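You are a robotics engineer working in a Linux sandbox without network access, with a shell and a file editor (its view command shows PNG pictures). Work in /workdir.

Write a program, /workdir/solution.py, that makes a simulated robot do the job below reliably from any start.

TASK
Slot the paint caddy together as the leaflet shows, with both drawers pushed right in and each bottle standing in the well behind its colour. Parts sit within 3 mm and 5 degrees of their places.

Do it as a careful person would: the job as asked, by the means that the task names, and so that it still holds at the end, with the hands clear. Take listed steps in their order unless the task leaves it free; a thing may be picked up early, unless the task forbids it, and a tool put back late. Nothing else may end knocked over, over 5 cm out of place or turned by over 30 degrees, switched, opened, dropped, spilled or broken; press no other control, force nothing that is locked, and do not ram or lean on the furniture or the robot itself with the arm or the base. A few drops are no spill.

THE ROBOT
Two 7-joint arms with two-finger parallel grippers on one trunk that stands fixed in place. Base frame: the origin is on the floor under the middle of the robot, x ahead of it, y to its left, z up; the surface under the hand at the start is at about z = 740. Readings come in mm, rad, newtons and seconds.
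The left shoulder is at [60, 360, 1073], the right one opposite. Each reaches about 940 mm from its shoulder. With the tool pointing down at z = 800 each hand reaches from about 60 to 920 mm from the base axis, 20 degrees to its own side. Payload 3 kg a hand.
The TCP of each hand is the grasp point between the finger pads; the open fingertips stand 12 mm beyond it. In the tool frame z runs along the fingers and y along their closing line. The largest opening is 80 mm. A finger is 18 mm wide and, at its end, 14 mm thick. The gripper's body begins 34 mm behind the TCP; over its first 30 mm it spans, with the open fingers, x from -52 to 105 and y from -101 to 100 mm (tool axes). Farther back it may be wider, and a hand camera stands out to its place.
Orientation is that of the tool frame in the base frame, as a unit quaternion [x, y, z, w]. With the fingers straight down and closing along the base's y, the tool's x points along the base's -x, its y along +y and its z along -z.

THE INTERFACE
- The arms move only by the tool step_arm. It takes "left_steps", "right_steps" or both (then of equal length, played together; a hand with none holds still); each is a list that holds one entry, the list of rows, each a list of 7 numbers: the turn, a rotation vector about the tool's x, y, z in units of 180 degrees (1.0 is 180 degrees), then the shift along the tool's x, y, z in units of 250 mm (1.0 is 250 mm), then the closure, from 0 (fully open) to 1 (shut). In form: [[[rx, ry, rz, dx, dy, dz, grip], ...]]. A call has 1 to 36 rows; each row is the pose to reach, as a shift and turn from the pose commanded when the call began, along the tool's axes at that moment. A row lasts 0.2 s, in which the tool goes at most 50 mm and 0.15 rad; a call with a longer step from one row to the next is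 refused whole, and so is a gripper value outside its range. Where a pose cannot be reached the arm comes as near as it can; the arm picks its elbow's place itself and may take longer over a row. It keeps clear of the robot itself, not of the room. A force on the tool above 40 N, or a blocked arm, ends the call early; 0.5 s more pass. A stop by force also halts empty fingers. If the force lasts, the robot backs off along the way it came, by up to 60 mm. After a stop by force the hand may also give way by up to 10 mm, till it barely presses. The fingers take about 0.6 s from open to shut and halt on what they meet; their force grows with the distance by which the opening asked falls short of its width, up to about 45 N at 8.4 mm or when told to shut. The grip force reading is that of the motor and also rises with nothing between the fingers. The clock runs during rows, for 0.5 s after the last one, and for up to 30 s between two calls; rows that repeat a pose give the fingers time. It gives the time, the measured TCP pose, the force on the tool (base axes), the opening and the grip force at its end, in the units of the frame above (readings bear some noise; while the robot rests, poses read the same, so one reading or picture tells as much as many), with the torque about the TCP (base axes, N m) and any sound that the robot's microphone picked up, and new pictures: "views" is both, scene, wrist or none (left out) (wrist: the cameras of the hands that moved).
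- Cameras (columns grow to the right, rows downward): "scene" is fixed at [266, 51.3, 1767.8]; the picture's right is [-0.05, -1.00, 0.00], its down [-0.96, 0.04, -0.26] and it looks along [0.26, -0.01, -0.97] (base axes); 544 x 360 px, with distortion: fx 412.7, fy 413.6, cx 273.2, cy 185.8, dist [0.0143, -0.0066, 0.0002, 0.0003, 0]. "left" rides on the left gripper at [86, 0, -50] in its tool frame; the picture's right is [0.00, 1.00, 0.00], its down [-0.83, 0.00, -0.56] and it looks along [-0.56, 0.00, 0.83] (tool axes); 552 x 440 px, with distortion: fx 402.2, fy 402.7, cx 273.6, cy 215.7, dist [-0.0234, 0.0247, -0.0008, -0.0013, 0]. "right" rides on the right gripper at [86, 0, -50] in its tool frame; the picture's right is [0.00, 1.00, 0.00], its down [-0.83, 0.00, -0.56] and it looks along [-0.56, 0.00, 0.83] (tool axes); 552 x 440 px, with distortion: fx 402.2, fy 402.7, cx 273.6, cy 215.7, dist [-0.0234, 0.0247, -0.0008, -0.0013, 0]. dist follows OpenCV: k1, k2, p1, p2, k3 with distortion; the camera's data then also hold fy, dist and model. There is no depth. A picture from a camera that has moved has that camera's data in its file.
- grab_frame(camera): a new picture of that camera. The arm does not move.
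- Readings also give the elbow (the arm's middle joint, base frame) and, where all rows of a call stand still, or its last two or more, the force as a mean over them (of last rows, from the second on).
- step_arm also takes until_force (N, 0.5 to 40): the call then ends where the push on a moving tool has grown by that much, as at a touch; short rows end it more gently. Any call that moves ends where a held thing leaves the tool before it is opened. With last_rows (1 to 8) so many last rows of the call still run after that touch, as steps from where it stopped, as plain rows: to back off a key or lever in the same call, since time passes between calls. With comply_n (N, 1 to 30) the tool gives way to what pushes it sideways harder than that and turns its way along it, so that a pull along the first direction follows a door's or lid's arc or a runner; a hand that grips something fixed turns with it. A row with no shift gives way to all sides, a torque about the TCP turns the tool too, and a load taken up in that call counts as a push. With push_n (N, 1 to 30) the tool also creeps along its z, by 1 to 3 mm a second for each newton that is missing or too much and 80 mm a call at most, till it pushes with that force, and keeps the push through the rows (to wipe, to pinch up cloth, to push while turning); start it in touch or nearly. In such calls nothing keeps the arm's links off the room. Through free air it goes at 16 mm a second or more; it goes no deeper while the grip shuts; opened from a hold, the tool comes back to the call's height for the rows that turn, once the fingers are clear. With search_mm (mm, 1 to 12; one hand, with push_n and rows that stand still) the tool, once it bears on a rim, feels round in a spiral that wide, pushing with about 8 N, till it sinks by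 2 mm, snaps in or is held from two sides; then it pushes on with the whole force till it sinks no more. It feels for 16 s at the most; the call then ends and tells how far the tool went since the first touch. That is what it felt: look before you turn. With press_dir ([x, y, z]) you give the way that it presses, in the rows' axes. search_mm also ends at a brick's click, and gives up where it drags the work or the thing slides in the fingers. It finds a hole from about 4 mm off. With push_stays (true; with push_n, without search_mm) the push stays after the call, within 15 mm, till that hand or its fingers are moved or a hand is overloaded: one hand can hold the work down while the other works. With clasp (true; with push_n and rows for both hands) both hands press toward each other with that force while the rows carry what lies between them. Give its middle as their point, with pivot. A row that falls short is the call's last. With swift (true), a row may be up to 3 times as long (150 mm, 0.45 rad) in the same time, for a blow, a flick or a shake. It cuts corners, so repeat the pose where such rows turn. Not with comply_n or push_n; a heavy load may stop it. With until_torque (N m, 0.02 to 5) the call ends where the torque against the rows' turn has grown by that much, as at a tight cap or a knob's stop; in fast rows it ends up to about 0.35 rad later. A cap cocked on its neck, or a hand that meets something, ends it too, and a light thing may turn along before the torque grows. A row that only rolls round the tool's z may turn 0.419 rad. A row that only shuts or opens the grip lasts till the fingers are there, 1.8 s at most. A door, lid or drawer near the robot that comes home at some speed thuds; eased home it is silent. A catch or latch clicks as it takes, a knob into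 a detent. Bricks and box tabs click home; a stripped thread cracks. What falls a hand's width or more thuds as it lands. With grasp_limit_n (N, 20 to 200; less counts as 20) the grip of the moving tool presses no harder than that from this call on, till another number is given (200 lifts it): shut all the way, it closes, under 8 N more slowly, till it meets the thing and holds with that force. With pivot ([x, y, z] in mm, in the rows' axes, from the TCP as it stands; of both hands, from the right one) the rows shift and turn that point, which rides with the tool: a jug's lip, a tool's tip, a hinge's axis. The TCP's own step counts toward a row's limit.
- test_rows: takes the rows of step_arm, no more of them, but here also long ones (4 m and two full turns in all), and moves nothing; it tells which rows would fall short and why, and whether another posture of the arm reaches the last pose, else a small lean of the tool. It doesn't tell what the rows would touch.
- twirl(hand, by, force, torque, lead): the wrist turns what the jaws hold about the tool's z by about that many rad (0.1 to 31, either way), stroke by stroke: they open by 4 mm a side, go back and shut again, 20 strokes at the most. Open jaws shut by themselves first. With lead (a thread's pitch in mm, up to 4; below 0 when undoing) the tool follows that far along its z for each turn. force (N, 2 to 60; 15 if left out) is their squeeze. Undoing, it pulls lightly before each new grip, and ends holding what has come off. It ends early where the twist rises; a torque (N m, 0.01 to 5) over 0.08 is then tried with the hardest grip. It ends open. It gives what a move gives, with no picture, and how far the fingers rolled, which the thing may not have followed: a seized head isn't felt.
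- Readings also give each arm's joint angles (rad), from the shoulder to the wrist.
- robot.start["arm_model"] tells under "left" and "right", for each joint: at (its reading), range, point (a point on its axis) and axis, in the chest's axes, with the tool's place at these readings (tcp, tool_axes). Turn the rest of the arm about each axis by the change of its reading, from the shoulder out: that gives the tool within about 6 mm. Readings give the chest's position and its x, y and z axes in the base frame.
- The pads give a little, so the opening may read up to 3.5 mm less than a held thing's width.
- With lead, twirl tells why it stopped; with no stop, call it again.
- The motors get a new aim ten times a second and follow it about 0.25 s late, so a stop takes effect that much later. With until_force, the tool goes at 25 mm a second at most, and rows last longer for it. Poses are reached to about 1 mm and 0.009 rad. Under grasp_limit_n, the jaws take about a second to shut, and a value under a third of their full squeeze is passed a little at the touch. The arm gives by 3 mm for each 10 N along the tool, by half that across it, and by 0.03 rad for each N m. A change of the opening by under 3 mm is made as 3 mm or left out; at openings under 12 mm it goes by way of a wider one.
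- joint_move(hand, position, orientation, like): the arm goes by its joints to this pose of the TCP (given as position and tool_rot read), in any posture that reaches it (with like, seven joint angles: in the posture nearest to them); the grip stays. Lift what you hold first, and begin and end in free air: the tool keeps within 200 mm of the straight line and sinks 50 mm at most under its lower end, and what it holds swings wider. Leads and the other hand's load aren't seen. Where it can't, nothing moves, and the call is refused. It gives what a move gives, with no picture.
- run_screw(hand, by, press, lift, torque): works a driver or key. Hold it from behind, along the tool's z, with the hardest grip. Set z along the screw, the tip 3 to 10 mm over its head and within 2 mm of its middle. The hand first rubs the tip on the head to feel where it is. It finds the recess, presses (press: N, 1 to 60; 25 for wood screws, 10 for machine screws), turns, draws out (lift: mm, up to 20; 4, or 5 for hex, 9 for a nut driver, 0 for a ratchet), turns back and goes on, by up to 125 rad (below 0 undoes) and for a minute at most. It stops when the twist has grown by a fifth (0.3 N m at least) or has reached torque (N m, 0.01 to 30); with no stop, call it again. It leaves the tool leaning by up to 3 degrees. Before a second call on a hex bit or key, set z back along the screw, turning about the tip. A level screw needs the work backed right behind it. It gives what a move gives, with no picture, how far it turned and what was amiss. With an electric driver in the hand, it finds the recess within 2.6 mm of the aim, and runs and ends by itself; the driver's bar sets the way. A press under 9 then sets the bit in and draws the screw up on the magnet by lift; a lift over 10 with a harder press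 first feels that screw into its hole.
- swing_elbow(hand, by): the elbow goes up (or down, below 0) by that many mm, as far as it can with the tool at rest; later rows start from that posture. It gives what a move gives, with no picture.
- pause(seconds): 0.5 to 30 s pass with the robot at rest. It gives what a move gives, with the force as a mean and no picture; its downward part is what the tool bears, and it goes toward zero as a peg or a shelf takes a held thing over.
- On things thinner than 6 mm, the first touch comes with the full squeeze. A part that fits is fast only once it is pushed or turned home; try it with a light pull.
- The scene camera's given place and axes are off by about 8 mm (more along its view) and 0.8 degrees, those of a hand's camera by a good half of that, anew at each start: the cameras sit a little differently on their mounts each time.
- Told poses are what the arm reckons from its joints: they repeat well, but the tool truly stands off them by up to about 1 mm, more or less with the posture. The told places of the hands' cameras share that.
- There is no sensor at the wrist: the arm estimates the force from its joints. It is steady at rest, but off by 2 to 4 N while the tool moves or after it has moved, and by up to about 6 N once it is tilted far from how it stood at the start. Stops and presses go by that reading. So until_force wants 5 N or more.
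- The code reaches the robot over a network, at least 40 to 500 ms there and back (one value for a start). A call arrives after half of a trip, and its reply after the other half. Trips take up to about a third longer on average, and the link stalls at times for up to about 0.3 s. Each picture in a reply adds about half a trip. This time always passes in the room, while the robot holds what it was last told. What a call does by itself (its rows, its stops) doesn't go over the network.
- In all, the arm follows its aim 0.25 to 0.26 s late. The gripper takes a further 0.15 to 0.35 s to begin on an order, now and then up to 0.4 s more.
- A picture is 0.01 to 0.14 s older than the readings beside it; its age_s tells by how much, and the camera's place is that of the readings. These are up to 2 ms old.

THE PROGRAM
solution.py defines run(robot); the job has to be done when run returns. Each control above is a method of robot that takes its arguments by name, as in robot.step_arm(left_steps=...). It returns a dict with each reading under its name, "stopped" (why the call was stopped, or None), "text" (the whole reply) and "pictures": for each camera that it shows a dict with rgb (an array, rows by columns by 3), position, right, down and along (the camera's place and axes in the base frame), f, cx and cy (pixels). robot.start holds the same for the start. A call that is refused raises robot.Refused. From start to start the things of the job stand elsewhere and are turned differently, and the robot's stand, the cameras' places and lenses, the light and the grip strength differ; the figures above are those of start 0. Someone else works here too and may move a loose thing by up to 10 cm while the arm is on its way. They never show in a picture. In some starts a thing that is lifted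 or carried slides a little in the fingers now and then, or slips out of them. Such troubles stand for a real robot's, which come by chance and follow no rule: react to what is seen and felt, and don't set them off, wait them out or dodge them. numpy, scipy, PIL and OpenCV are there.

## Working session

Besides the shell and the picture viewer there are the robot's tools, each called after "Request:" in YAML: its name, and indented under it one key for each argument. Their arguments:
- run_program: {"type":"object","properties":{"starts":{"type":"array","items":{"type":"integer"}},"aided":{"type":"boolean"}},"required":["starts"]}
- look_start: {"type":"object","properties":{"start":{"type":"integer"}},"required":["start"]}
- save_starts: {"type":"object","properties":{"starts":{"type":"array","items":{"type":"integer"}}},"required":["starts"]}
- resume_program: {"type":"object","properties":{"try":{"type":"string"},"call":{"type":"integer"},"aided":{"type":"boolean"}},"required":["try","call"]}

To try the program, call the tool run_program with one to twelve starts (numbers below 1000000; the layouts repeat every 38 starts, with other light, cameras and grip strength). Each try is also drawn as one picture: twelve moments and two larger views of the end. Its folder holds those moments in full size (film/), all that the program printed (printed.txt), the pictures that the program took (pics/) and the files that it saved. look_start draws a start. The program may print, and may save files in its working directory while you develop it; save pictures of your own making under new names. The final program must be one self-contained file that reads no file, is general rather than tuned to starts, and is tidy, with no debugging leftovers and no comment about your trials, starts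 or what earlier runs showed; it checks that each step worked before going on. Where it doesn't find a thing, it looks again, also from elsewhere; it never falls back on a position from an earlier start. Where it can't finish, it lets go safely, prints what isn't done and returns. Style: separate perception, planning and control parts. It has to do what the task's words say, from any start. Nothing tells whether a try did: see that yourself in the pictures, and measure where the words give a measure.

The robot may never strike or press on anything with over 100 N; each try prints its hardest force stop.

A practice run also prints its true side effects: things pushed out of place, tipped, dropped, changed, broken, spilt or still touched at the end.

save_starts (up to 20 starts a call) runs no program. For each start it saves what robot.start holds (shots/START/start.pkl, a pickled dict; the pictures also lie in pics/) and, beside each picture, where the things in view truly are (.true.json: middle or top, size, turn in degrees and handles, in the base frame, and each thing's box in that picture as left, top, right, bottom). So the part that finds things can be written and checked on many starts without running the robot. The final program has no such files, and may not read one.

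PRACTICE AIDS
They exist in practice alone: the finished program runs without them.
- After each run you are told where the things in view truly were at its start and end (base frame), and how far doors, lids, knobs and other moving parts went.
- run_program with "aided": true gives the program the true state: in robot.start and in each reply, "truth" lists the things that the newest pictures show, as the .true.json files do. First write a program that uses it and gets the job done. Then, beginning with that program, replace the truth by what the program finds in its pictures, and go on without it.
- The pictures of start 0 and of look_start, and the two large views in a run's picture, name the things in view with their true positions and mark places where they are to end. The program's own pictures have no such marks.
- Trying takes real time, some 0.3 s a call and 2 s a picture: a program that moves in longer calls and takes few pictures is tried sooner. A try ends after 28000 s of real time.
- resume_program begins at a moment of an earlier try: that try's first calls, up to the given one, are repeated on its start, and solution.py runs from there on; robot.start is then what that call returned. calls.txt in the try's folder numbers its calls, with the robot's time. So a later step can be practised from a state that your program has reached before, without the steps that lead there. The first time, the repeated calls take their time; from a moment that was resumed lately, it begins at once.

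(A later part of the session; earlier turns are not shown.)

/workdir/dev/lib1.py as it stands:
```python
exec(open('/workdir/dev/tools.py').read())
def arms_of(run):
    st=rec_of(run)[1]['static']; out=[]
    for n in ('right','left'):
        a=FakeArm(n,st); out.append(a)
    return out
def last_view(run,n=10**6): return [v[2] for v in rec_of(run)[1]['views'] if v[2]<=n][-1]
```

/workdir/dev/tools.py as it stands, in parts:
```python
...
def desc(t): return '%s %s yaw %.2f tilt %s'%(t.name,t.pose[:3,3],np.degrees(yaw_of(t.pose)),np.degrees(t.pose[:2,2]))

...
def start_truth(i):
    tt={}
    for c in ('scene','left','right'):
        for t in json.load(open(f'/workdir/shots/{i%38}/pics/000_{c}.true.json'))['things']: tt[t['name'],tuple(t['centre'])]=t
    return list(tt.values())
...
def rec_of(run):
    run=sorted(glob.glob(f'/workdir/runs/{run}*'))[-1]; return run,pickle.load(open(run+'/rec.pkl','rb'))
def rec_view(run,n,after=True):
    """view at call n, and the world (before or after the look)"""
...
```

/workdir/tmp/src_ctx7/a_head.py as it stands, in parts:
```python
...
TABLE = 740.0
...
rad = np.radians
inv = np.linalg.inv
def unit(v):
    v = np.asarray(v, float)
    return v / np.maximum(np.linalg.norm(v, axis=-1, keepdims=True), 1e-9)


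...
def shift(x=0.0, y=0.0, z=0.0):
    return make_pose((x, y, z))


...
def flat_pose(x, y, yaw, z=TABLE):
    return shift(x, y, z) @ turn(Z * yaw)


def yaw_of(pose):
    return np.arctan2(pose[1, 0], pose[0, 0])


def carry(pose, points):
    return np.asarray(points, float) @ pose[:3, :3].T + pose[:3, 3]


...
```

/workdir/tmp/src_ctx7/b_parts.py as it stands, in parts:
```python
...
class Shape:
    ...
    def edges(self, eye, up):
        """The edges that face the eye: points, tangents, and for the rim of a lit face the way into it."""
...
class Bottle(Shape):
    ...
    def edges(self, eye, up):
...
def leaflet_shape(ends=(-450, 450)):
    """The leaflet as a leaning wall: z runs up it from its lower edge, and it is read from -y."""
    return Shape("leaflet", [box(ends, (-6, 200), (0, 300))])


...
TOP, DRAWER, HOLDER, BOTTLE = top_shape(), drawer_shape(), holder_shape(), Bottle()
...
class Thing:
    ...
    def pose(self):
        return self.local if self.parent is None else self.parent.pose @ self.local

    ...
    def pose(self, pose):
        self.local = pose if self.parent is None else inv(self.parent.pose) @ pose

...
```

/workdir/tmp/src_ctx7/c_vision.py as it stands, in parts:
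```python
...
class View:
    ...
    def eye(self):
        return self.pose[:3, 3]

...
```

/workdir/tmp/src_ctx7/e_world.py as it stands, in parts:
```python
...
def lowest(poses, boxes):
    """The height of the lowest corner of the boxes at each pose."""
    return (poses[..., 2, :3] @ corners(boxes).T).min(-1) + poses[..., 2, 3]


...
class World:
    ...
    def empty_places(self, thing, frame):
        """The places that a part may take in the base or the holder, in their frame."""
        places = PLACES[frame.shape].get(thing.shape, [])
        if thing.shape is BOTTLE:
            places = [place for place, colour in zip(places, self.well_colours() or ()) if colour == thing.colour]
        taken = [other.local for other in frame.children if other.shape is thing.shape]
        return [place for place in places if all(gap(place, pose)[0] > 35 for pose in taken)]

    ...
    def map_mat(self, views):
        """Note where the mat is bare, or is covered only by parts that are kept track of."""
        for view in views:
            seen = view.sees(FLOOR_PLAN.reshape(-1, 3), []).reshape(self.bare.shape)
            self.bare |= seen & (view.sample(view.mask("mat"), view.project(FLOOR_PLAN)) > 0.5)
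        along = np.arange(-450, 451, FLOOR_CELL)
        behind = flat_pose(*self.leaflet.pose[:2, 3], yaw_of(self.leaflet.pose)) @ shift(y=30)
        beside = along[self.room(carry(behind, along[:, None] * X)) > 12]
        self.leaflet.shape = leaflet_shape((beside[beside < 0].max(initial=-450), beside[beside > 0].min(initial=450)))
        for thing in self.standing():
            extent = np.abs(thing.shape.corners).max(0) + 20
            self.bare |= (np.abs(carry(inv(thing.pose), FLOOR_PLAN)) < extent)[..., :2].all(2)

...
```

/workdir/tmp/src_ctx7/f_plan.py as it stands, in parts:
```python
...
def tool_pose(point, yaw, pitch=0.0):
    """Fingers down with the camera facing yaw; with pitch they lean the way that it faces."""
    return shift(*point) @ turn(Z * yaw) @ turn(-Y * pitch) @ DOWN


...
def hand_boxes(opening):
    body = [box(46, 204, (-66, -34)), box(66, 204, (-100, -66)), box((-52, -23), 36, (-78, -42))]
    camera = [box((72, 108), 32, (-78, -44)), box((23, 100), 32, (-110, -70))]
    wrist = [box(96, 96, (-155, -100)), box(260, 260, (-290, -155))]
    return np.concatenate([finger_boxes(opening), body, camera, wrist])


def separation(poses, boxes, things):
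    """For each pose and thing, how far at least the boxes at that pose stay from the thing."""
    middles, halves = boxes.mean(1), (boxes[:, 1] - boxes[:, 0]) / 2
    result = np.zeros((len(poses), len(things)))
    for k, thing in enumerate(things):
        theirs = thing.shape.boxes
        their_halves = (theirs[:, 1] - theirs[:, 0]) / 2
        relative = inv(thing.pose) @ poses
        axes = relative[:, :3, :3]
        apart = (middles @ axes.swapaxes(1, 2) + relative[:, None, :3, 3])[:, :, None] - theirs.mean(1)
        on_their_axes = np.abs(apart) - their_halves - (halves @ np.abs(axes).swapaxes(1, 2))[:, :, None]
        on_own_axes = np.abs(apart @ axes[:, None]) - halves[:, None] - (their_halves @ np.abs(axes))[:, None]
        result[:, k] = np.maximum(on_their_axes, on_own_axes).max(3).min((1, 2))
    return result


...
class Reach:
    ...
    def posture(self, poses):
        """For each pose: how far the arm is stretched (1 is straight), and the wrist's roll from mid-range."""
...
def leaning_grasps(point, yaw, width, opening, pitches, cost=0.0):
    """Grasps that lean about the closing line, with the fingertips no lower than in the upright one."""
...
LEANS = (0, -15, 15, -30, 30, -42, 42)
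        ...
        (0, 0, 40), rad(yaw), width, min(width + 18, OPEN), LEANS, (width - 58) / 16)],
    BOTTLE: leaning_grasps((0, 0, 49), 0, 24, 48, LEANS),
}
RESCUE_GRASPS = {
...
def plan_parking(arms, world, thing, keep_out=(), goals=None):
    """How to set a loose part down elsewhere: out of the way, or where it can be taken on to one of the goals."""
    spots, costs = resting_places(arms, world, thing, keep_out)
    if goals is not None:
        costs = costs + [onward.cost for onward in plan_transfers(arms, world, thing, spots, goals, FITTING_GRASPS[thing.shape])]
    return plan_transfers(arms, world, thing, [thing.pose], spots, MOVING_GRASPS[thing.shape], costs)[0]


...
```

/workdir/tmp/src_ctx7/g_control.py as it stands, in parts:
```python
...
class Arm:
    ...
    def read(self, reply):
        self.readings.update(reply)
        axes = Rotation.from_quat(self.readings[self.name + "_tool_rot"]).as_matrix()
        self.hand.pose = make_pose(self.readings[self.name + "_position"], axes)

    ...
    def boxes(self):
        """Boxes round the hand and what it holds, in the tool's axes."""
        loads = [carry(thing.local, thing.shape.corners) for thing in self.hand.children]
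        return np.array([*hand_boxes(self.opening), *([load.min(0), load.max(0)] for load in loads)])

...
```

View /workdir/runs/030_start43/film.png

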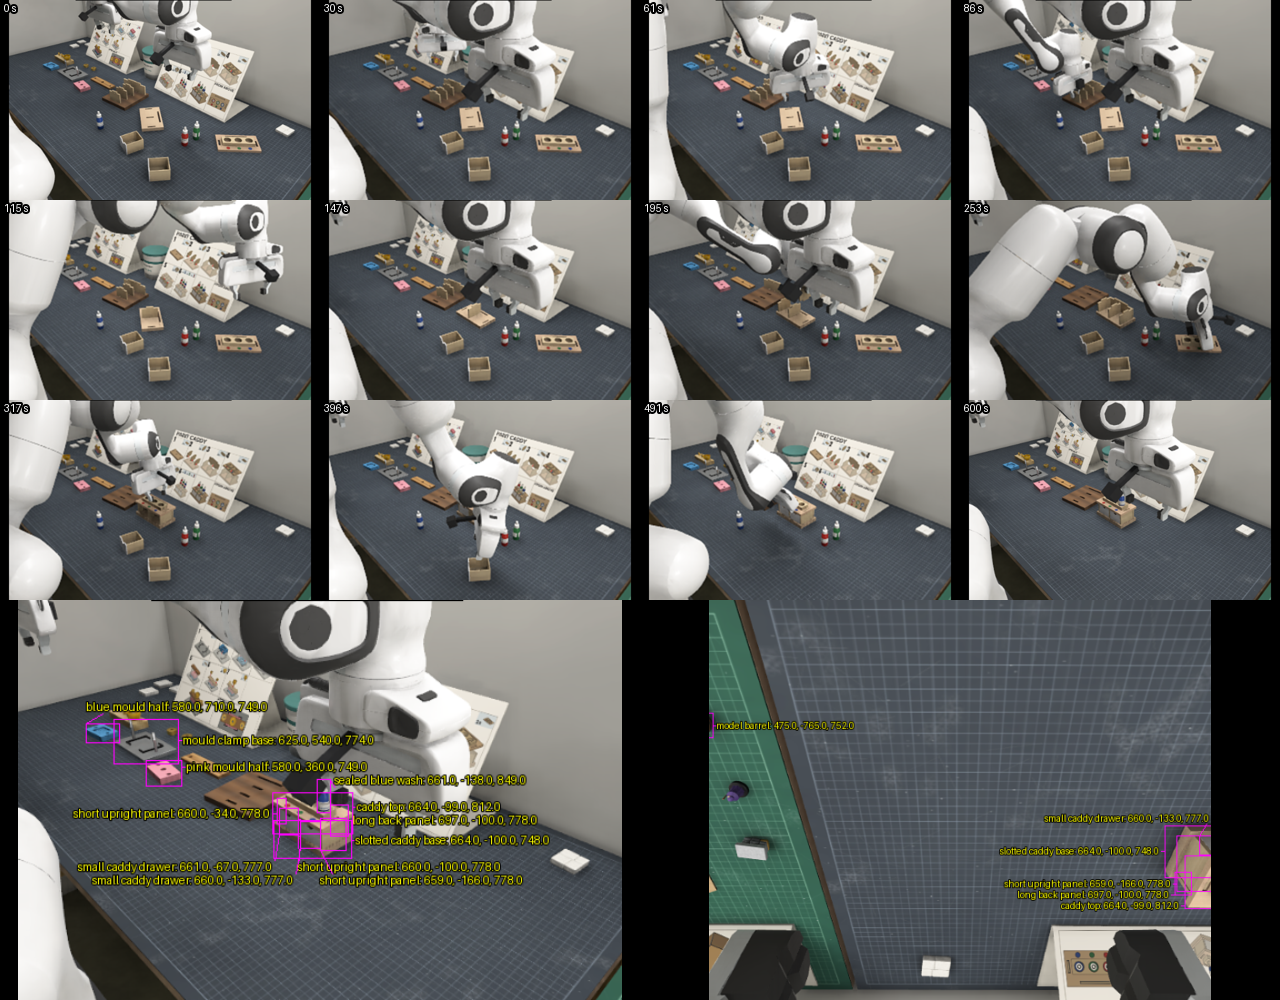

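```bash
cd /workdir && ls runs | tail -20; ls shots | head -50; cat dev/tools.py; ls runs/029_start32/pics | head -40
```

```text
025_start18
026_start18
026_start20
026_start22
026_start24
027_start25
027_start26
027_start27
028_start28
028_start29
029_start30
029_start31
029_start32
029_start33
029_start34
029_start35
029_start36
029_start37
030_start38
030_start43
0
1
10
11
12
13
14
15
16
17
18
19
2
20
21
22
23
24
25
26
27
28
29
3
30
31
32
33
34
35
36
37
4
5
6
7
8
9
import glob,pickle,json,sys,os,time
exec(''.join(open(f).read() for f in sorted(glob.glob('/workdir/src/*.py'))))
np.set_printoptions(precision=2,suppress=True,linewidth=160)
def toolpose(r,h): return make_pose(r[h+'_position'],Rotation.from_quat(r[h+'_tool_rot']).as_matrix())
def old_views(run,mounts):
    out=[]
    for p in pickle.load(open(f'/workdir/runs/{run}/shots.pkl','rb')):
        h=p['hand']; v=View(p,mounts[h],toolpose(p['reading'],h),p['reading'][h+'_grip_width']); v.hand=h; v.tag=p['tag']; out.append(v)
    return out
def true_things(lst):
    out=[]
    for t in lst:
        n=t['name']; c=t['centre']; y=rad(t['yaw'])
        for key,sh,z in (('caddy base',BASE,740),('caddy top',TOP,740),('drawer',DRAWER,740),('holder',HOLDER,740),('wash',BOTTLE,740),('short',SHORT_PANEL,778),('back panel',BACK_PANEL,778)):
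            if key in n: out.append(Thing(n,sh,flat_pose(c[0],c[1],y,z)))
    return out
def overlay(view,things,scene=None,k=2,crop=None):
    im=cv2.resize(view.rgb.astype(np.uint8)[...,::-1],None,fx=k,fy=k,interpolation=cv2.INTER_CUBIC)
    for t in things:
        P,N,f,w,lit=find_edges(view,t,scene or things,1.0)
        if not len(P): continue
        for u,ff,ww,l in zip(view.project(P),f,w,lit):
            col=(0,0,255) if ww<.1 or abs(ff)>1.2 else (0,255,0) if l else (255,255,0)
            cv2.circle(im,tuple(np.round(((u+.5)*k-.5)*16).astype(int)),16,col,-1,cv2.LINE_AA,4)
    return im[::-1,::-1]
def show(ims,name='a',cols=2):
    ims=list(ims)
    while len(ims)%cols: ims.append(0*ims[0])
    cv2.imwrite(f'/workdir/tmp/{name}.png',np.vstack([np.hstack(ims[i:i+cols]) for i in range(0,len(ims),cols)]))
def desc(t): return '%s %s yaw %.2f tilt %s'%(t.name,t.pose[:3,3],np.degrees(yaw_of(t.pose)),np.degrees(t.pose[:2,2]))

def load_views(run,mounts=None):
    mounts=mounts or {'left':Mount(),'right':Mount()}; out=[]
    for rec in pickle.load(open(f'/workdir/runs/{run}/views.pkl','rb')):
        h,tag,rgb,told,tool,opening,focal,centre,dist=rec[:9]
        if rgb.ndim==1: rgb=cv2.imdecode(rgb,1)
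        v=View.__new__(View); v.rgb=rgb.astype(np.float32); v.told,v.tool,v.opening,v.focal,v.centre,v.distortion=told,tool,opening,focal,centre,dist
        v.mount=mounts[h]; v.error=np.zeros(6); v.memo={}; v.hand=h; v.tag=tag; v.extra=rec[9:]; out.append(v)
    return out
def start_truth(i):
    tt={}
    for c in ('scene','left','right'):
        for t in json.load(open(f'/workdir/shots/{i%38}/pics/000_{c}.true.json'))['things']: tt[t['name'],tuple(t['centre'])]=t
    return list(tt.values())
class FakeArm:
    def __init__(s,name,st):
        s.name=name; s.reach=Reach(st['arm_model'][name],make_pose(st['chest position']))
ST0=pickle.load(open('/workdir/shots/0/start.pkl','rb'))
def true_world(i):
    tt=start_truth(i); w=World(); T=true_things(tt); w.missing=[]
    by=lambda sh:[t for t in T if t.shape is sh]
    ok=len(by(HOLDER))==1 and len(by(BASE))==1 and len(by(TOP))==1 and len(by(DRAWER))==2 and len(by(BOTTLE))==3
    for mine,sh in (([w.holder],HOLDER),([w.base],BASE),([w.top],TOP),(w.drawers,DRAWER)):
        for k,m in enumerate(mine):
            if k<len(by(sh)): m.pose=by(sh)[k].pose
            else: w.missing.append(m)
    for b in w.bottles:
        c=[t for t in by(BOTTLE) if b.colour in t.name]
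        if c: b.pose=c[0].pose
        else: w.missing.append(b)
    dx,dy=DXY[i%38]
    lx,lyaw=LEAF[i%38]; w.leaflet.pose=leaflet_pose(lx,10+dy,lyaw); w.leaflet.shape=leaflet_shape((-240,240))
    w.bare=(FLOOR_PLAN[...,0]>max(250+dx,280))&(FLOOR_PLAN[...,0]<lx)&(FLOOR_PLAN[...,1]>-500+dy)&(FLOOR_PLAN[...,1]<390+dy)
    return w,ok
DXY={}
for i in range(38):
    for t in start_truth(i):
        for n,c in (('clamp bar',(680,475)),('pink mould half',(580,510)),('model barrel',(475,-615)),('figurine',(565,-605)),('model altar',(655,-610)),('sealed casting stone tub',(950,355))):
            if t['name']==n: DXY[i]=(t['centre'][0]-c[0],t['centre'][1]-c[1])
    DXY.setdefault(i,(50,0))

if os.path.exists('/workdir/tmp/leaf.pkl'): LEAF,DXY=pickle.load(open('/workdir/tmp/leaf.pkl','rb'))
def draw(w,title='',k=.5):
    im=np.full((400,560,3),255,np.uint8); px=lambda P:np.c_[280-P[:,1]*k,(1100-P[:,0])*k].round().astype(np.int32)
    im[tuple(px(FLOOR_PLAN[w.bare]).T[::-1].clip(0,[[399],[559]]))]=200
    for s in (1,-1): cv2.circle(im,tuple(px(np.array([[60,360*s,0]]))[0].tolist()),int(800*k),(255,150,0),1)
    for t in w.scene()+[w.leaflet]:
        col={'red':(0,0,255),'green':(0,160,0),'blue':(255,0,0)}.get(t.colour,(0,0,0))
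        for b in t.shape.boxes[:1] if t.shape in (BOTTLE,) else t.shape.boxes:
            P=carry(t.pose,corners([b])); P=P[P[:,2]<900] if t is w.leaflet else P
            cv2.polylines(im,[cv2.convexHull(px(P))],True,col,1)
        if t.shape in (BASE,TOP,DRAWER): cv2.circle(im,tuple(px(carry(t.pose,[[0,-38,0]]))[0].tolist()),3,(255,0,255),-1)
    cv2.putText(im,title,(5,20),0,.6,(0,0,0)); return im[30:370,60:500] if not title else cv2.putText(im[30:370,60:500].copy(),title,(5,20),0,.6,(0,0,0))

import functools
@functools.cache
def rec_of(run):
    run=sorted(glob.glob(f'/workdir/runs/{run}*'))[-1]; return run,pickle.load(open(run+'/rec.pkl','rb'))
def rec_view(run,n,after=True):
    """view at call n, and the world (before or after the look)"""
    path,rec=rec_of(run); r=[v for v in rec['views'] if v[2]==n][0]
    h,tag,_,told,tool,opening,focal,centre,dist,err,cast,s0,s1,st=r
    v=View.__new__(View); pics=[f for f in sorted(glob.glob(f'{path}/pics/*.png'),key=lambda f:int(os.path.basename(f).split('_')[0])) if 'scene' not in f and not os.path.basename(f).startswith('000')]; pics=pics[len(pics)-len(rec['views']):]
    f=pics[[x[2] for x in rec['views']].index(n)]; assert h in f; v.rgb=cv2.imread(f)[...,::-1].astype(np.float32)
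    v.told,v.tool,v.opening,v.focal,v.centre,v.distortion=told,tool,opening,focal,centre,dist
    v.mount=Mount(); v.mount.error=err; v.mount.cast=cast; v.error=np.zeros(6); v.memo={}; v.hand=h; v.tag=tag
    w=World(); hands=[Thing('right hand',None),Thing('left hand',None)]; allp=w.parts+hands
    for t,(p,loc,ch) in zip(allp,st['parts']): t.parent=None if p is None else allp[p]; t.children=[allp[c] for c in ch]; t.local=loc
    for t,f in zip(allp,st.get('fallen',[])): t.fallen=f
    w.site=st.get('site'); w.missing=[allp[k] for k in st['missing']]; w.bare=np.unpackbits(st['bare'])[:w.bare.size].reshape(w.bare.shape).astype(bool)
    w.leaflet.pose=st['leaf'][0]; w.leaflet.shape=leaflet_shape(tuple(st['leaf'][1])); w.dot_votes=st['votes']
    if after and s1:
        for k,p in sorted(s1,key=lambda kp:w.parts[kp[0]].parent is not None): w.parts[k].pose=p
        w.missing=[t for k,t in enumerate(w.parts) if t.parent is None and k not in dict(s1)]
    return v,w
000_left.json
000_left.png
000_right.json
000_right.png
000_scene.json
000_scene.png
003_right.json
003_right.png
006_right.json
006_right.png
008_right.json
008_right.png
012_left.json
012_left.png
014_left.json
014_left.png
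017_left.json
017_left.png
020_left.json
020_left.png
022_left.json
022_left.png
025_left.json
025_left.png
027_left.json
027_left.png
031_right.json
031_right.png
034_right.json
034_right.png
036_right.json
036_right.png
039_right.json
039_right.png
043_right.json
043_right.png
047_right.json
047_right.png
054_right.json
054_right.png
```

Request:
look_start:
  start: 32

```text
t: 0.0
left_position: [503.8, 158.8, 1028.0]
left_tool_rot: [0.0, 1.0, 0.0, 0.0]
left_contact_force: [0.0, 0.0, 0.0]
left_wrist_torque: [0.0, 0.0, 0.0]
left_grip_width: 80.1
left_finger_force: 0.1
left_joint angles: [0.332, -0.129, 0.094, 2.335, 0.014, 0.934, 0.415]
left_elbow: [96.1, 339.0, 1397.1]
right_position: [606.1, -255.6, 1041.2]
right_tool_rot: [0.0, 1.0, 0.0, 0.001]
right_contact_force: [0.0, 0.0, 0.0]
right_wrist_torque: [0.0, 0.0, 0.0]
right_grip_width: 80.1
right_finger_force: 0.1
right_joint angles: [0.106, 0.052, 0.084, 2.084, -0.005, 1.004, 0.194]
right_elbow: [157.9, -343.0, 1383.8]
chest position: [-0.1, 0.0, 1072.8]
chest axes: [[1.0, 0.0004, 0.0], [-0.0004, 1.0, 0.0], [0.0, 0.0, 1.0]]
pictures: runs/031_start32/pics/000_scene.png, runs/031_start32/pics/000_right.png, runs/031_start32/pics/000_left.png
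```

```bash
cd /workdir && python -c "
import cv2,numpy as np
a=cv2.imread('runs/031_start32/pics/000_scene.png');b=cv2.imread('runs/029_start32/film.png')
print(a.shape,b.shape)
cv2.imwrite('tmp/a.png',np.vstack([cv2.resize(a,(1280,int(a.shape[0]*1280/a.shape[1])))[:500],b[600:]]))"
```

```text
(360, 544, 3) (1000, 1280, 3)
```

View /workdir/tmp/a.png

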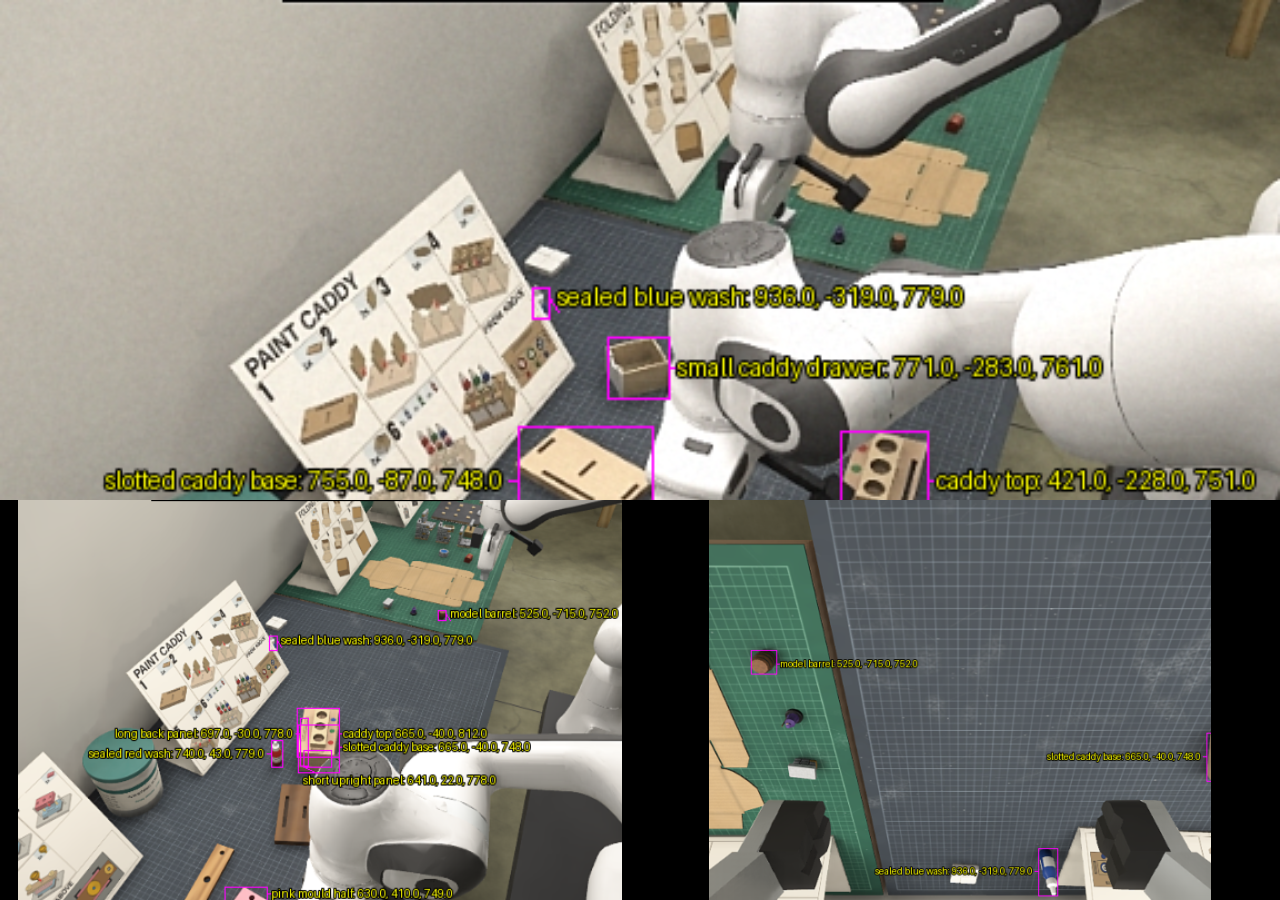

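```bash
cd /workdir && cat > dev/e20.py <<'E'
exec(open('/workdir/dev/lib1.py').read())
run='029_start32'
print([t for t in start_truth(32) if 'leaflet' in t['name']][:1])
v,w=rec_view(run,last_view(run)); arms=arms_of(run)
b=w.bottles[2]; print(desc(b), w.leaflet.pose, w.leaflet.shape.boxes)
def sep15(poses,boxes,thing):
    theirs=thing.shape.boxes; m,h=boxes.mean(1),(boxes[:,1]-boxes[:,0])/2; tm,th=theirs.mean(1),(theirs[:,1]-theirs[:,0])/2
    rel=inv(thing.pose)@poses; R=rel[:,:3,:3]
    own=R.swapaxes(1,2) # rows: own axes
    I=np.broadcast_to(np.eye(3),own.shape)
    cr=np.cross(own[:,:,None],I[:,None]).reshape(-1,9,3); n=np.linalg.norm(cr,axis=2,keepdims=True); cr=np.where(n>1e-3,cr/np.maximum(n,1e-3),0)
    A=np.concatenate([own,I,cr],1) # n,15,3
    apart=(m@own+rel[:,None,:3,3])[:,:,None]-tm # n,a,b,3
    d=np.abs(apart@A.swapaxes(1,2)[:,None])-(h@np.abs(own@A.swapaxes(1,2)))[:,:,None]-(th@np.abs(A).swapaxes(1,2))[:,None]
    d[...,6:]=np.where((n[...,0]>1e-3)[:,None,None],d[...,6:],-1e9)
    return d.max(3).min(2)
arm=arms[0]
res=[]
for z,back,pitch in itertools.product((49,59),(0,6),(-65,-60,-55,-48,-42,-35,35,42,48,55,60,65)):
    yaws=np.arange(-180,180,5)
    P=np.array([shift(*b.pose[:3,3]+z*Z)@tool_pose((0,0,0),rad(y),rad(pitch))@shift(z=-back) for y in yaws])
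    st,roll=arm.reach.posture(P); S=sep15(P,hand_boxes(40),w.leaflet); s=S.min(1); s6=separation(P,hand_boxes(40),[w.leaflet])[:,0]; low=lowest(P,hand_boxes(40))-TABLE
    ok=(st<=0.996)&(np.abs(roll)<arm.reach.roll_span-rad(7))
    if ok.any():
        k=np.where(ok,s,-99).argmax(); print(z,back,pitch,'yaw',yaws[k],'stretch %.3f roll %.0f sep15 %.1f (box %d) sep6 %.1f low %.0f'%(st[k],np.degrees(roll[k]),s[k],S[k].argmin(),s6[k],low[k]))
E
python dev/e20.py; grep -n "def finger_boxes" -A8 src/*.py
```

```text
[]
blue bottle [ 937.12 -318.28  740.  ] yaw 1.27 tilt [0. 0.] [[ -0.06   0.9    0.42 866.58]
 [ -1.    -0.05  -0.03 -57.  ]
 [  0.    -0.42   0.91 740.  ]
 [  0.     0.     0.     1.  ]] [[[-220.   -6.    0.]
  [ 225.  200.  300.]]]
49 0 -65 yaw -135 stretch 0.991 roll -123 sep15 -2.8 (box 0) sep6 -18.6 low -3
49 0 -60 yaw -135 stretch 0.991 roll -130 sep15 -3.0 (box 0) sep6 -22.7 low 14
49 0 -55 yaw -135 stretch 0.993 roll -137 sep15 -3.1 (box 0) sep6 -25.1 low 30
49 0 -48 yaw -140 stretch 0.990 roll -149 sep15 -7.2 (box 9) sep6 -35.7 low 34
49 0 -42 yaw -170 stretch 0.975 roll 155 sep15 -33.2 (box 6) sep6 -62.6 low 34
49 0 -35 yaw -170 stretch 0.984 roll 150 sep15 -37.6 (box 6) sep6 -66.9 low 34
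49 0 35 yaw 30 stretch 0.994 roll 2 sep15 -22.6 (box 6) sep6 -53.2 low 23
49 0 42 yaw 40 stretch 0.995 roll 22 sep15 -9.1 (box 6) sep6 -38.6 low 9
49 0 48 yaw 40 stretch 0.990 roll 31 sep15 -5.3 (box 6) sep6 -35.7 low -2
49 0 55 yaw 45 stretch 0.993 roll 43 sep15 -3.1 (box 3) sep6 -25.1 low -14
49 0 60 yaw 45 stretch 0.991 roll 50 sep15 -3.0 (box 3) sep6 -22.7 low -23
49 0 65 yaw 45 stretch 0.991 roll 57 sep15 -2.8 (box 3) sep6 -18.6 low -30
49 6 -65 yaw -130 stretch 0.995 roll -123 sep15 3.1 (box 0) sep6 -7.9 low -1
49 6 -60 yaw -130 stretch 0.995 roll -129 sep15 2.7 (box 0) sep6 -10.6 low 17
49 6 -55 yaw -135 stretch 0.988 roll -135 sep15 0.6 (box 0) sep6 -21.4 low 34
49 6 -48 yaw -140 stretch 0.985 roll -147 sep15 -4.2 (box 9) sep6 -32.6 low 38
49 6 -42 yaw -140 stretch 0.990 roll -157 sep15 -12.2 (box 9) sep6 -35.8 low 38
49 6 -35 yaw -170 stretch 0.977 roll 150 sep15 -32.5 (box 6) sep6 -61.7 low 39
49 6 35 yaw 35 stretch 0.994 roll 8 sep15 -13.3 (box 6) sep6 -45.8 low 28
49 6 42 yaw 40 stretch 0.990 roll 23 sep15 -3.8 (box 6) sep6 -35.8 low 14
49 6 48 yaw 45 stretch 0.992 roll 35 sep15 0.3 (box 3) sep6 -25.4 low 2
49 6 55 yaw 45 stretch 0.988 roll 45 sep15 0.6 (box 3) sep6 -21.4 low -11
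49 6 60 yaw 50 stretch 0.995 roll 51 sep15 2.7 (box 3) sep6 -10.6 low -20
49 6 65 yaw 50 stretch 0.995 roll 57 sep15 3.1 (box 3) sep6 -7.9 low -28
59 0 -65 yaw -135 stretch 0.987 roll -123 sep15 -2.8 (box 0) sep6 -14.4 low 7
59 0 -60 yaw -135 stretch 0.988 roll -129 sep15 -3.0 (box 0) sep6 -22.7 low 24
59 0 -55 yaw -135 stretch 0.990 roll -136 sep15 -3.1 (box 0) sep6 -25.1 low 40
59 0 -48 yaw -145 stretch 0.981 roll -152 sep15 -6.6 (box 6) sep6 -42.2 low 44
59 0 -42 yaw -170 stretch 0.971 roll 155 sep15 -29.1 (box 6) sep6 -58.4 low 44
59 0 -35 yaw -170 stretch 0.980 roll 150 sep15 -33.5 (box 6) sep6 -62.6 low 44
59 0 35 yaw 30 stretch 0.992 roll 2 sep15 -19.0 (box 6) sep6 -53.2 low 33
59 0 42 yaw 40 stretch 0.993 roll 22 sep15 -5.9 (box 6) sep6 -38.6 low 19
59 0 48 yaw 45 stretch 0.994 roll 34 sep15 -3.1 (box 3) sep6 -28.7 low 8
59 0 55 yaw 45 stretch 0.990 roll 44 sep15 -3.1 (box 3) sep6 -25.1 low -4
59 0 60 yaw 45 stretch 0.988 roll 51 sep15 -3.0 (box 3) sep6 -22.7 low -13
59 0 65 yaw 45 stretch 0.987 roll 57 sep15 -2.8 (box 3) sep6 -14.4 low -20
59 6 -65 yaw -130 stretch 0.992 roll -123 sep15 3.1 (box 0) sep6 -7.9 low 9
59 6 -60 yaw -130 stretch 0.992 roll -129 sep15 2.7 (box 0) sep6 -10.6 low 27
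59 6 -55 yaw -130 stretch 0.994 roll -134 sep15 2.4 (box 0) sep6 -13.5 low 44
59 6 -48 yaw -145 stretch 0.976 roll -151 sep15 -2.8 (box 9) sep6 -39.4 low 48
59 6 -42 yaw -140 stretch 0.988 roll -156 sep15 -12.2 (box 9) sep6 -35.8 low 48
59 6 -35 yaw -170 stretch 0.974 roll 150 sep15 -28.3 (box 6) sep6 -57.5 low 49
59 6 35 yaw 35 stretch 0.992 roll 8 sep15 -9.9 (box 6) sep6 -45.8 low 38
59 6 42 yaw 45 stretch 0.995 roll 27 sep15 0.1 (box 3) sep6 -28.9 low 24
59 6 48 yaw 45 stretch 0.989 roll 35 sep15 0.3 (box 3) sep6 -25.4 low 12
59 6 55 yaw 50 stretch 0.994 roll 46 sep15 2.4 (box 3) sep6 -13.5 low -1
59 6 60 yaw 50 stretch 0.992 roll 51 sep15 2.7 (box 3) sep6 -10.6 low -10
59 6 65 yaw 50 stretch 0.992 roll 57 sep15 3.1 (box 3) sep6 -7.9 low -18
src/c_vision.py:16:def finger_boxes(opening):
src/c_vision.py-17-    half = opening / 2
src/c_vision.py-18-    return np.array([b for s in (-1, 1) for b in (box(19, (s * half, s * (half + 15)), (-8, 12)),
src/c_vision.py-19-                                                  box(22, (s * half, s * (half + 22)), (-20, -8)),
src/c_vision.py-20-                                                  box(22, (s * half, s * (half + 27)), (-36, -20)))])
src/c_vision.py-21-
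src/c_vision.py-22-
src/c_vision.py-23-class View:
src/c_vision.py-24-    """One picture from a hand's camera, with the tool's pose and opening at that time."""
```

```bash
cd /workdir && cat > dev/e21.py <<'E'
exec(open('/workdir/dev/lib1.py').read())
for path in sorted(glob.glob('runs/02[5-9]_start*')):
    run=os.path.basename(path); i=int(run.split('start')[1])
    try: v,w=rec_view(run,last_view(run))
    except Exception as e: continue
    L=[t for t in start_truth(i) if 'caddy leaflet' in t['name']]
    rec=rec_of(run)[1]
    if not L:
        for tr in rec['truth'].values() if isinstance(rec['truth'],dict) else rec['truth']:
            tr=tr if isinstance(tr,list) else tr[-1]
            L+=[t for t in tr if 'caddy leaflet' in t['name']]
    if L:
        c=carry(inv(w.leaflet.pose),np.array(L[0]['centre'],float)); e=w.leaflet.shape.boxes[0,:,0]
        print(run,L[0]['size'],L[0]['yaw'],'%.1f'%np.degrees(yaw_of(w.leaflet.pose)),c,'ends rel',e-c[0])
    else: print(run,'none',w.leaflet.shape.boxes[0,:,0])
    rec_of.cache_clear()
E
python dev/e21.py; grep -n "def unit" -A4 src/a_head.py
```

```text
026_start18 [420.0, 193.0, 265.0] -90.0 -90.6 [ -0.97  31.97 161.66] ends rel [-224.03  220.97]
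026_start20 [420.0, 193.0, 265.0] -87.0 -86.6 [  3.76  30.79 161.1 ] ends rel [-223.76  221.24]
026_start22 [420.0, 193.0, 265.0] -90.0 -90.0 [  5.    23.55 157.73] ends rel [-225.  225.]
026_start24 [420.0, 193.0, 265.0] -90.0 -91.1 [  0.26  22.79 157.38] ends rel [-220.26  224.74]
027_start25 [420.0, 193.0, 265.0] -90.0 -89.4 [-29.12  23.27 157.6 ] ends rel [-225.88  224.12]
027_start26 [420.0, 193.0, 265.0] -88.0 -87.7 [ -5.52  22.72 157.34] ends rel [-224.48  220.52]
027_start27 [420.0, 193.0, 265.0] -90.0 -90.0 [-22.    21.73 156.88] ends rel [-223.  222.]
028_start28 [420.0, 193.0, 265.0] -90.0 -90.0 [ -6.    23.55 157.73] ends rel [-219.  226.]
028_start29 [420.0, 193.0, 265.0] -89.0 -89.4 [ -0.08  26.73 159.22] ends rel [-224.92  225.08]
029_start30 [420.0, 193.0, 265.0] -90.0 -90.0 [ -4.    27.17 159.42] ends rel [-226.  224.]
029_start31 [420.0, 193.0, 265.0] -91.0 -90.0 [ -3.    27.17 159.42] ends rel [-222.  223.]
029_start32 [420.0, 193.0, 265.0] -93.0 -93.4 [  4.02  34.28 162.73] ends rel [-224.02  220.98]
029_start33 [420.0, 193.0, 265.0] -92.0 -92.3 [ -3.53  23.77 157.83] ends rel [-221.47  223.53]
029_start34 [420.0, 193.0, 265.0] -90.0 -90.0 [  0.    24.45 158.15] ends rel [-225.  225.]
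029_start35 [420.0, 193.0, 265.0] -90.0 -90.0 [ -3.    38.05 164.49] ends rel [-222.  223.]
029_start36 [420.0, 193.0, 265.0] -90.0 -90.0 [  3.    26.27 159.  ] ends rel [-223.  222.]
029_start37 [420.0, 193.0, 265.0] -92.0 -91.7 [  4.12  30.82 161.12] ends rel [-219.12  225.88]
26:def unit(v):
27-    v = np.asarray(v, float)
28-    return v / np.maximum(np.linalg.norm(v, axis=-1, keepdims=True), 1e-9)
29-
30-
```

```bash
cd /workdir && python - <<'E'
import re
p='src/f_plan.py'; s=open(p).read()
old=s[s.index('        theirs = thing.shape.boxes\n'):s.index('    return result\n')]
new='''        theirs, relative = thing.shape.boxes, inv(thing.pose) @ poses
        own = relative[:, :3, :3].swapaxes(1, 2)
        # Gaps are measured across the faces of both, and across the thing's upright edges.
        ways = np.hstack([own, np.broadcast_to(np.eye(3), own.shape), unit(np.cross(own + 1e-6 * X, Z))]).swapaxes(1, 2)
        apart = ((middles @ own + relative[:, None, :3, 3]) @ ways)[:, :, None] - (theirs.mean(1) @ ways)[:, None]
        extents = (halves @ np.abs(own @ ways))[:, :, None] + ((theirs[:, 1] - theirs[:, 0]) / 2 @ np.abs(ways))[:, None]
        result[:, k] = (np.abs(apart) - extents).max(3).min((1, 2))
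'''
s=s.replace(old,new)
s=s.replace('''    BOTTLE: leaning_grasps((0, 0, 49), 0, 24, 48, LEANS),
''','''    BOTTLE: leaning_grasps((0, 0, 49), 0, 24, 48, LEANS) + [
        g for yaw in rad((0, 5, 10)) for g in leaning_grasps((0, 0, 46), yaw, 24, 40, (-52, -60), 1.0)],
''')
open(p,'w').write(s)
p='src/e_world.py'; s=open(p).read()
s=s.replace('''        self.leaflet.shape = leaflet_shape((beside[beside < 0].max(initial=-450), beside[beside > 0].min(initial=450)))
''','''        self.leaflet.shape = leaflet_shape((beside[beside < 0].max(initial=-450) + 8, beside[beside > 0].min(initial=450) - 8))
''')
open(p,'w').write(s)
E
cat > dev/e20.py <<'E'
exec(open('/workdir/dev/lib1.py').read())
run='029_start32'
v,w=rec_view(run,last_view(run)); arms=arms_of(run)
w.leaflet.shape=leaflet_shape((-212,217))
b=w.bottles[2]
for yaw in range(0,15,3):
    b.pose=flat_pose(*b.pose[:2,3],rad(yaw))
    t=time.time(); goals=w.base.pose@np.array(w.empty_places(b,w.base))
    p=plan_parking(arms,w,b,goals=goals); 
    print(yaw,p.cost,p.arm and p.arm.name,time.time()-t)
    if p.arm:
        T=p.source@p.grasp.pose; print(T[:3,2],T[:3,3],p.goal[:3,3],(p.goal@p.grasp.pose)[:3,2],separation(T[None],hand_boxes(40),[w.leaflet]),p.arm.reach.posture(T[None]))
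E
python dev/e20.py
```

```text
0 5.519055532431951 right 0.3900766372680664
[ 0.71  0.5  -0.5 ] [ 937.12 -318.28  788.66] [ 800. -375.  740.] [ 0.78 -0.37 -0.5 ] [[1.13]] (array([0.98]), array([-2.3]))
3 5.484038482246381 right 0.33010315895080566
[ 0.68  0.53 -0.5 ] [ 937.12 -318.28  788.66] [ 800. -375.  740.] [ 0.78 -0.37 -0.5 ] [[3.32]] (array([0.98]), array([-2.28]))
6 5.477344847309459 right 0.37131381034851074
[ 0.7   0.51 -0.5 ] [ 937.12 -318.28  788.66] [ 800. -375.  740.] [ 0.84 -0.22 -0.5 ] [[2.18]] (array([0.98]), array([-2.29]))
9 5.519093610713272 right 0.3415522575378418
[ 0.67  0.55 -0.5 ] [ 937.12 -318.28  788.66] [ 800. -375.  740.] [ 0.84 -0.22 -0.5 ] [[3.53]] (array([0.98]), array([-2.27]))
12 5.453640789685591 right 0.34755659103393555
[ 0.69  0.52 -0.5 ] [ 937.12 -318.28  788.66] [ 800. -375.  740.] [ 0.81 -0.3  -0.5 ] [[3.11]] (array([0.98]), array([-2.28]))
```

```bash
cd /workdir && cat dev/st.py | head -30; cat dev/sb.sh dev/lg.sh; bash dev/sb.sh 029_start33 14 1 | cut -c1-220
```

```text
# short status of runs: setbacks, posture, retries, confirm failures, held changes
import sys,glob,re,os
import numpy as np
for path in sorted(glob.glob(f'/workdir/runs/{sys.argv[1]}*'),key=lambda p:(p.split('_')[0],int(p.split('start')[-1]))):
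    L=open(path+'/log.txt').read().splitlines(); J=np.array([eval(l.split(' J ')[1]) for l in L if ' J [' in l])
    n=lambda p:sum(bool(re.search(p,l)) for l in L)
    print(os.path.basename(path),'J1 %.1f J3 %.1f'%(abs(J[:,0]).max(),abs(J[:,2]).max()),'swing',n('swing_elbow'),'jm',n('joint_move'),'picks',n('PICK'),'hover',n('LOOK.*hover'),'lineup',n('LOOK.*line_up'),'feel',n('slot_in>feel'),'dr',n('enter_drawer>feel'),'conf F/N',n('CONFIRM.* False'),n('CONFIRM.* None'),'reach',n('TEXT.*row [0-9]+:'),'front',[round(float(l.split()[-1]),1) if 'None' not in l else None for l in L if 'FRONT' in l][-2:])
    for l in L:
        m=re.search(r'HELD (.*) d=\[(.*)\] r=\[(.*)\] sup',l)
        big=m and (np.abs(np.array(m[2].split(),float)).max()>2.5 or np.abs(np.array(m[3].split(),float)).max()>3)
        if 'SETBACK' in l or 'INJECT' in l or 'Error' in l or 'SPACE' in l: print('   ',re.sub(' +',' ',l)[:170])
        elif big: print('   ',l[:11],re.sub(' +',' ',l[l.index('HELD'):])[:150])
#!/bin/bash
# sb.sh run before [max] : lines before each setback
grep -v "= push" /workdir/runs/$1*/log.txt | grep -m ${3:-9} -B$2 SETBACK | sed -E 's/fit_short_panel>|fit_part>|fetch>|fit_drawer>|fit_bottle>|attempt>| cpu0\.[0-9]|panel //g; s/  +/ /g' | cut -c1-${4:-190}
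#!/bin/bash
# lg.sh run [regex] : short log
grep -E "${2:-LOOK|CONFIRM|SETBACK|====|feel|FRONT|Error}" /workdir/runs/$1*/log.txt | sed -E 's/fit_short_panel>|fit_part>|fetch>|fit_drawer>|fit_bottle>| cpu0\.[0-9]|panel //g; s/stopped in row ([0-9]+).*/STOP\1/; s/  +/ /g' | cut -c1-${3:-200}
 115 243.7 ===== park
 115 243.7 PICK top 3.4 r w36 lean 0>0 tcp [-45. -4. 22.]
 116 246.7 r park>pick>grip>set_opening 2 [400.7, -480.8, 1078.5] F [1, -1, 0] w 55.6 J [-0.1, -0.6, -0.2, 2.6, -0.1, 1.1, -0.2]
 117 249.9 l travel>withdraw>go>move 11 [400.2, 479.5, 1080.3] F [0, 1, 0] w 23.5 J [-0.4, -0.6, 0.0, 2.6, 0.0, 1.1, -0.4]
 118 253.5 r grip>travel>go>move 13 [820.7, -257.0, 856.1] F [0, -1, 0] w 55.6 J [0.1, 1.0, 0.0, 1.1, -0.0, 1.0, -1.4]
 119 253.5 r LOOK park>pick>grip>expect top:1.2/0.2 red bottle:1.2/0.0 
 120 255.7 r park>pick>grip>move 2 [819.1, -257.2, 842.0] F [1, 0, -2] w 55.6 J [0.1, 1.0, 0.0, 1.2, -0.0, 1.0, -1.4]
 121 260.9 r park>pick>grip>feel 21 [818.9, -256.8, 761.7] F [1, -1, -2] w 55.6 J [0.1, 1.1, 0.0, 1.1, -0.1, 0.9, -1.4]
 122 260.9 r LOOK park>pick>grip top:1.1/0.1 
 123 263.4 r pick>grip>close_on>set_opening 2 [818.9, -256.8, 761.9] F [0, -2, -1] w 35.9 J [0.1, 1.1, 0.0, 1.1, -0.1, 0.9, -1.4]
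 124 265.0 r park>pick>move 3 [819.0, -256.5, 774.0] F [0, 0, -2] w 35.9 J [0.1, 1.1, 0.0, 1.1, -0.1, 0.9, -1.4]
 125 266.9 r park>pick>lift>move 5 [819.0, -256.2, 866.2] F [-1, 0, -1] w 35.9 J [0.1, 0.9, 0.1, 1.2, -0.1, 1.0, -1.4]
 126 269.1 r set_down>travel>go>move 27 [766.4, -272.8, 867.0] F [1, 1, 0] w 0.0 stopped in row 6 (right hand): the held J [0.2, 0.7, -0.1, 1.5, 0.0, 0.9, -0.9]
 126 269.1 TEXT stopped in row 6 (right hand): the held thing left the tool; the commanded pose is now the measured one [0.168, 0.738, -0.056, 1.513, 0.045, 0.892, -0.922]
 126 269.1 SETBACK set_down>travel>go>move the top has slipped out of the fingers
```

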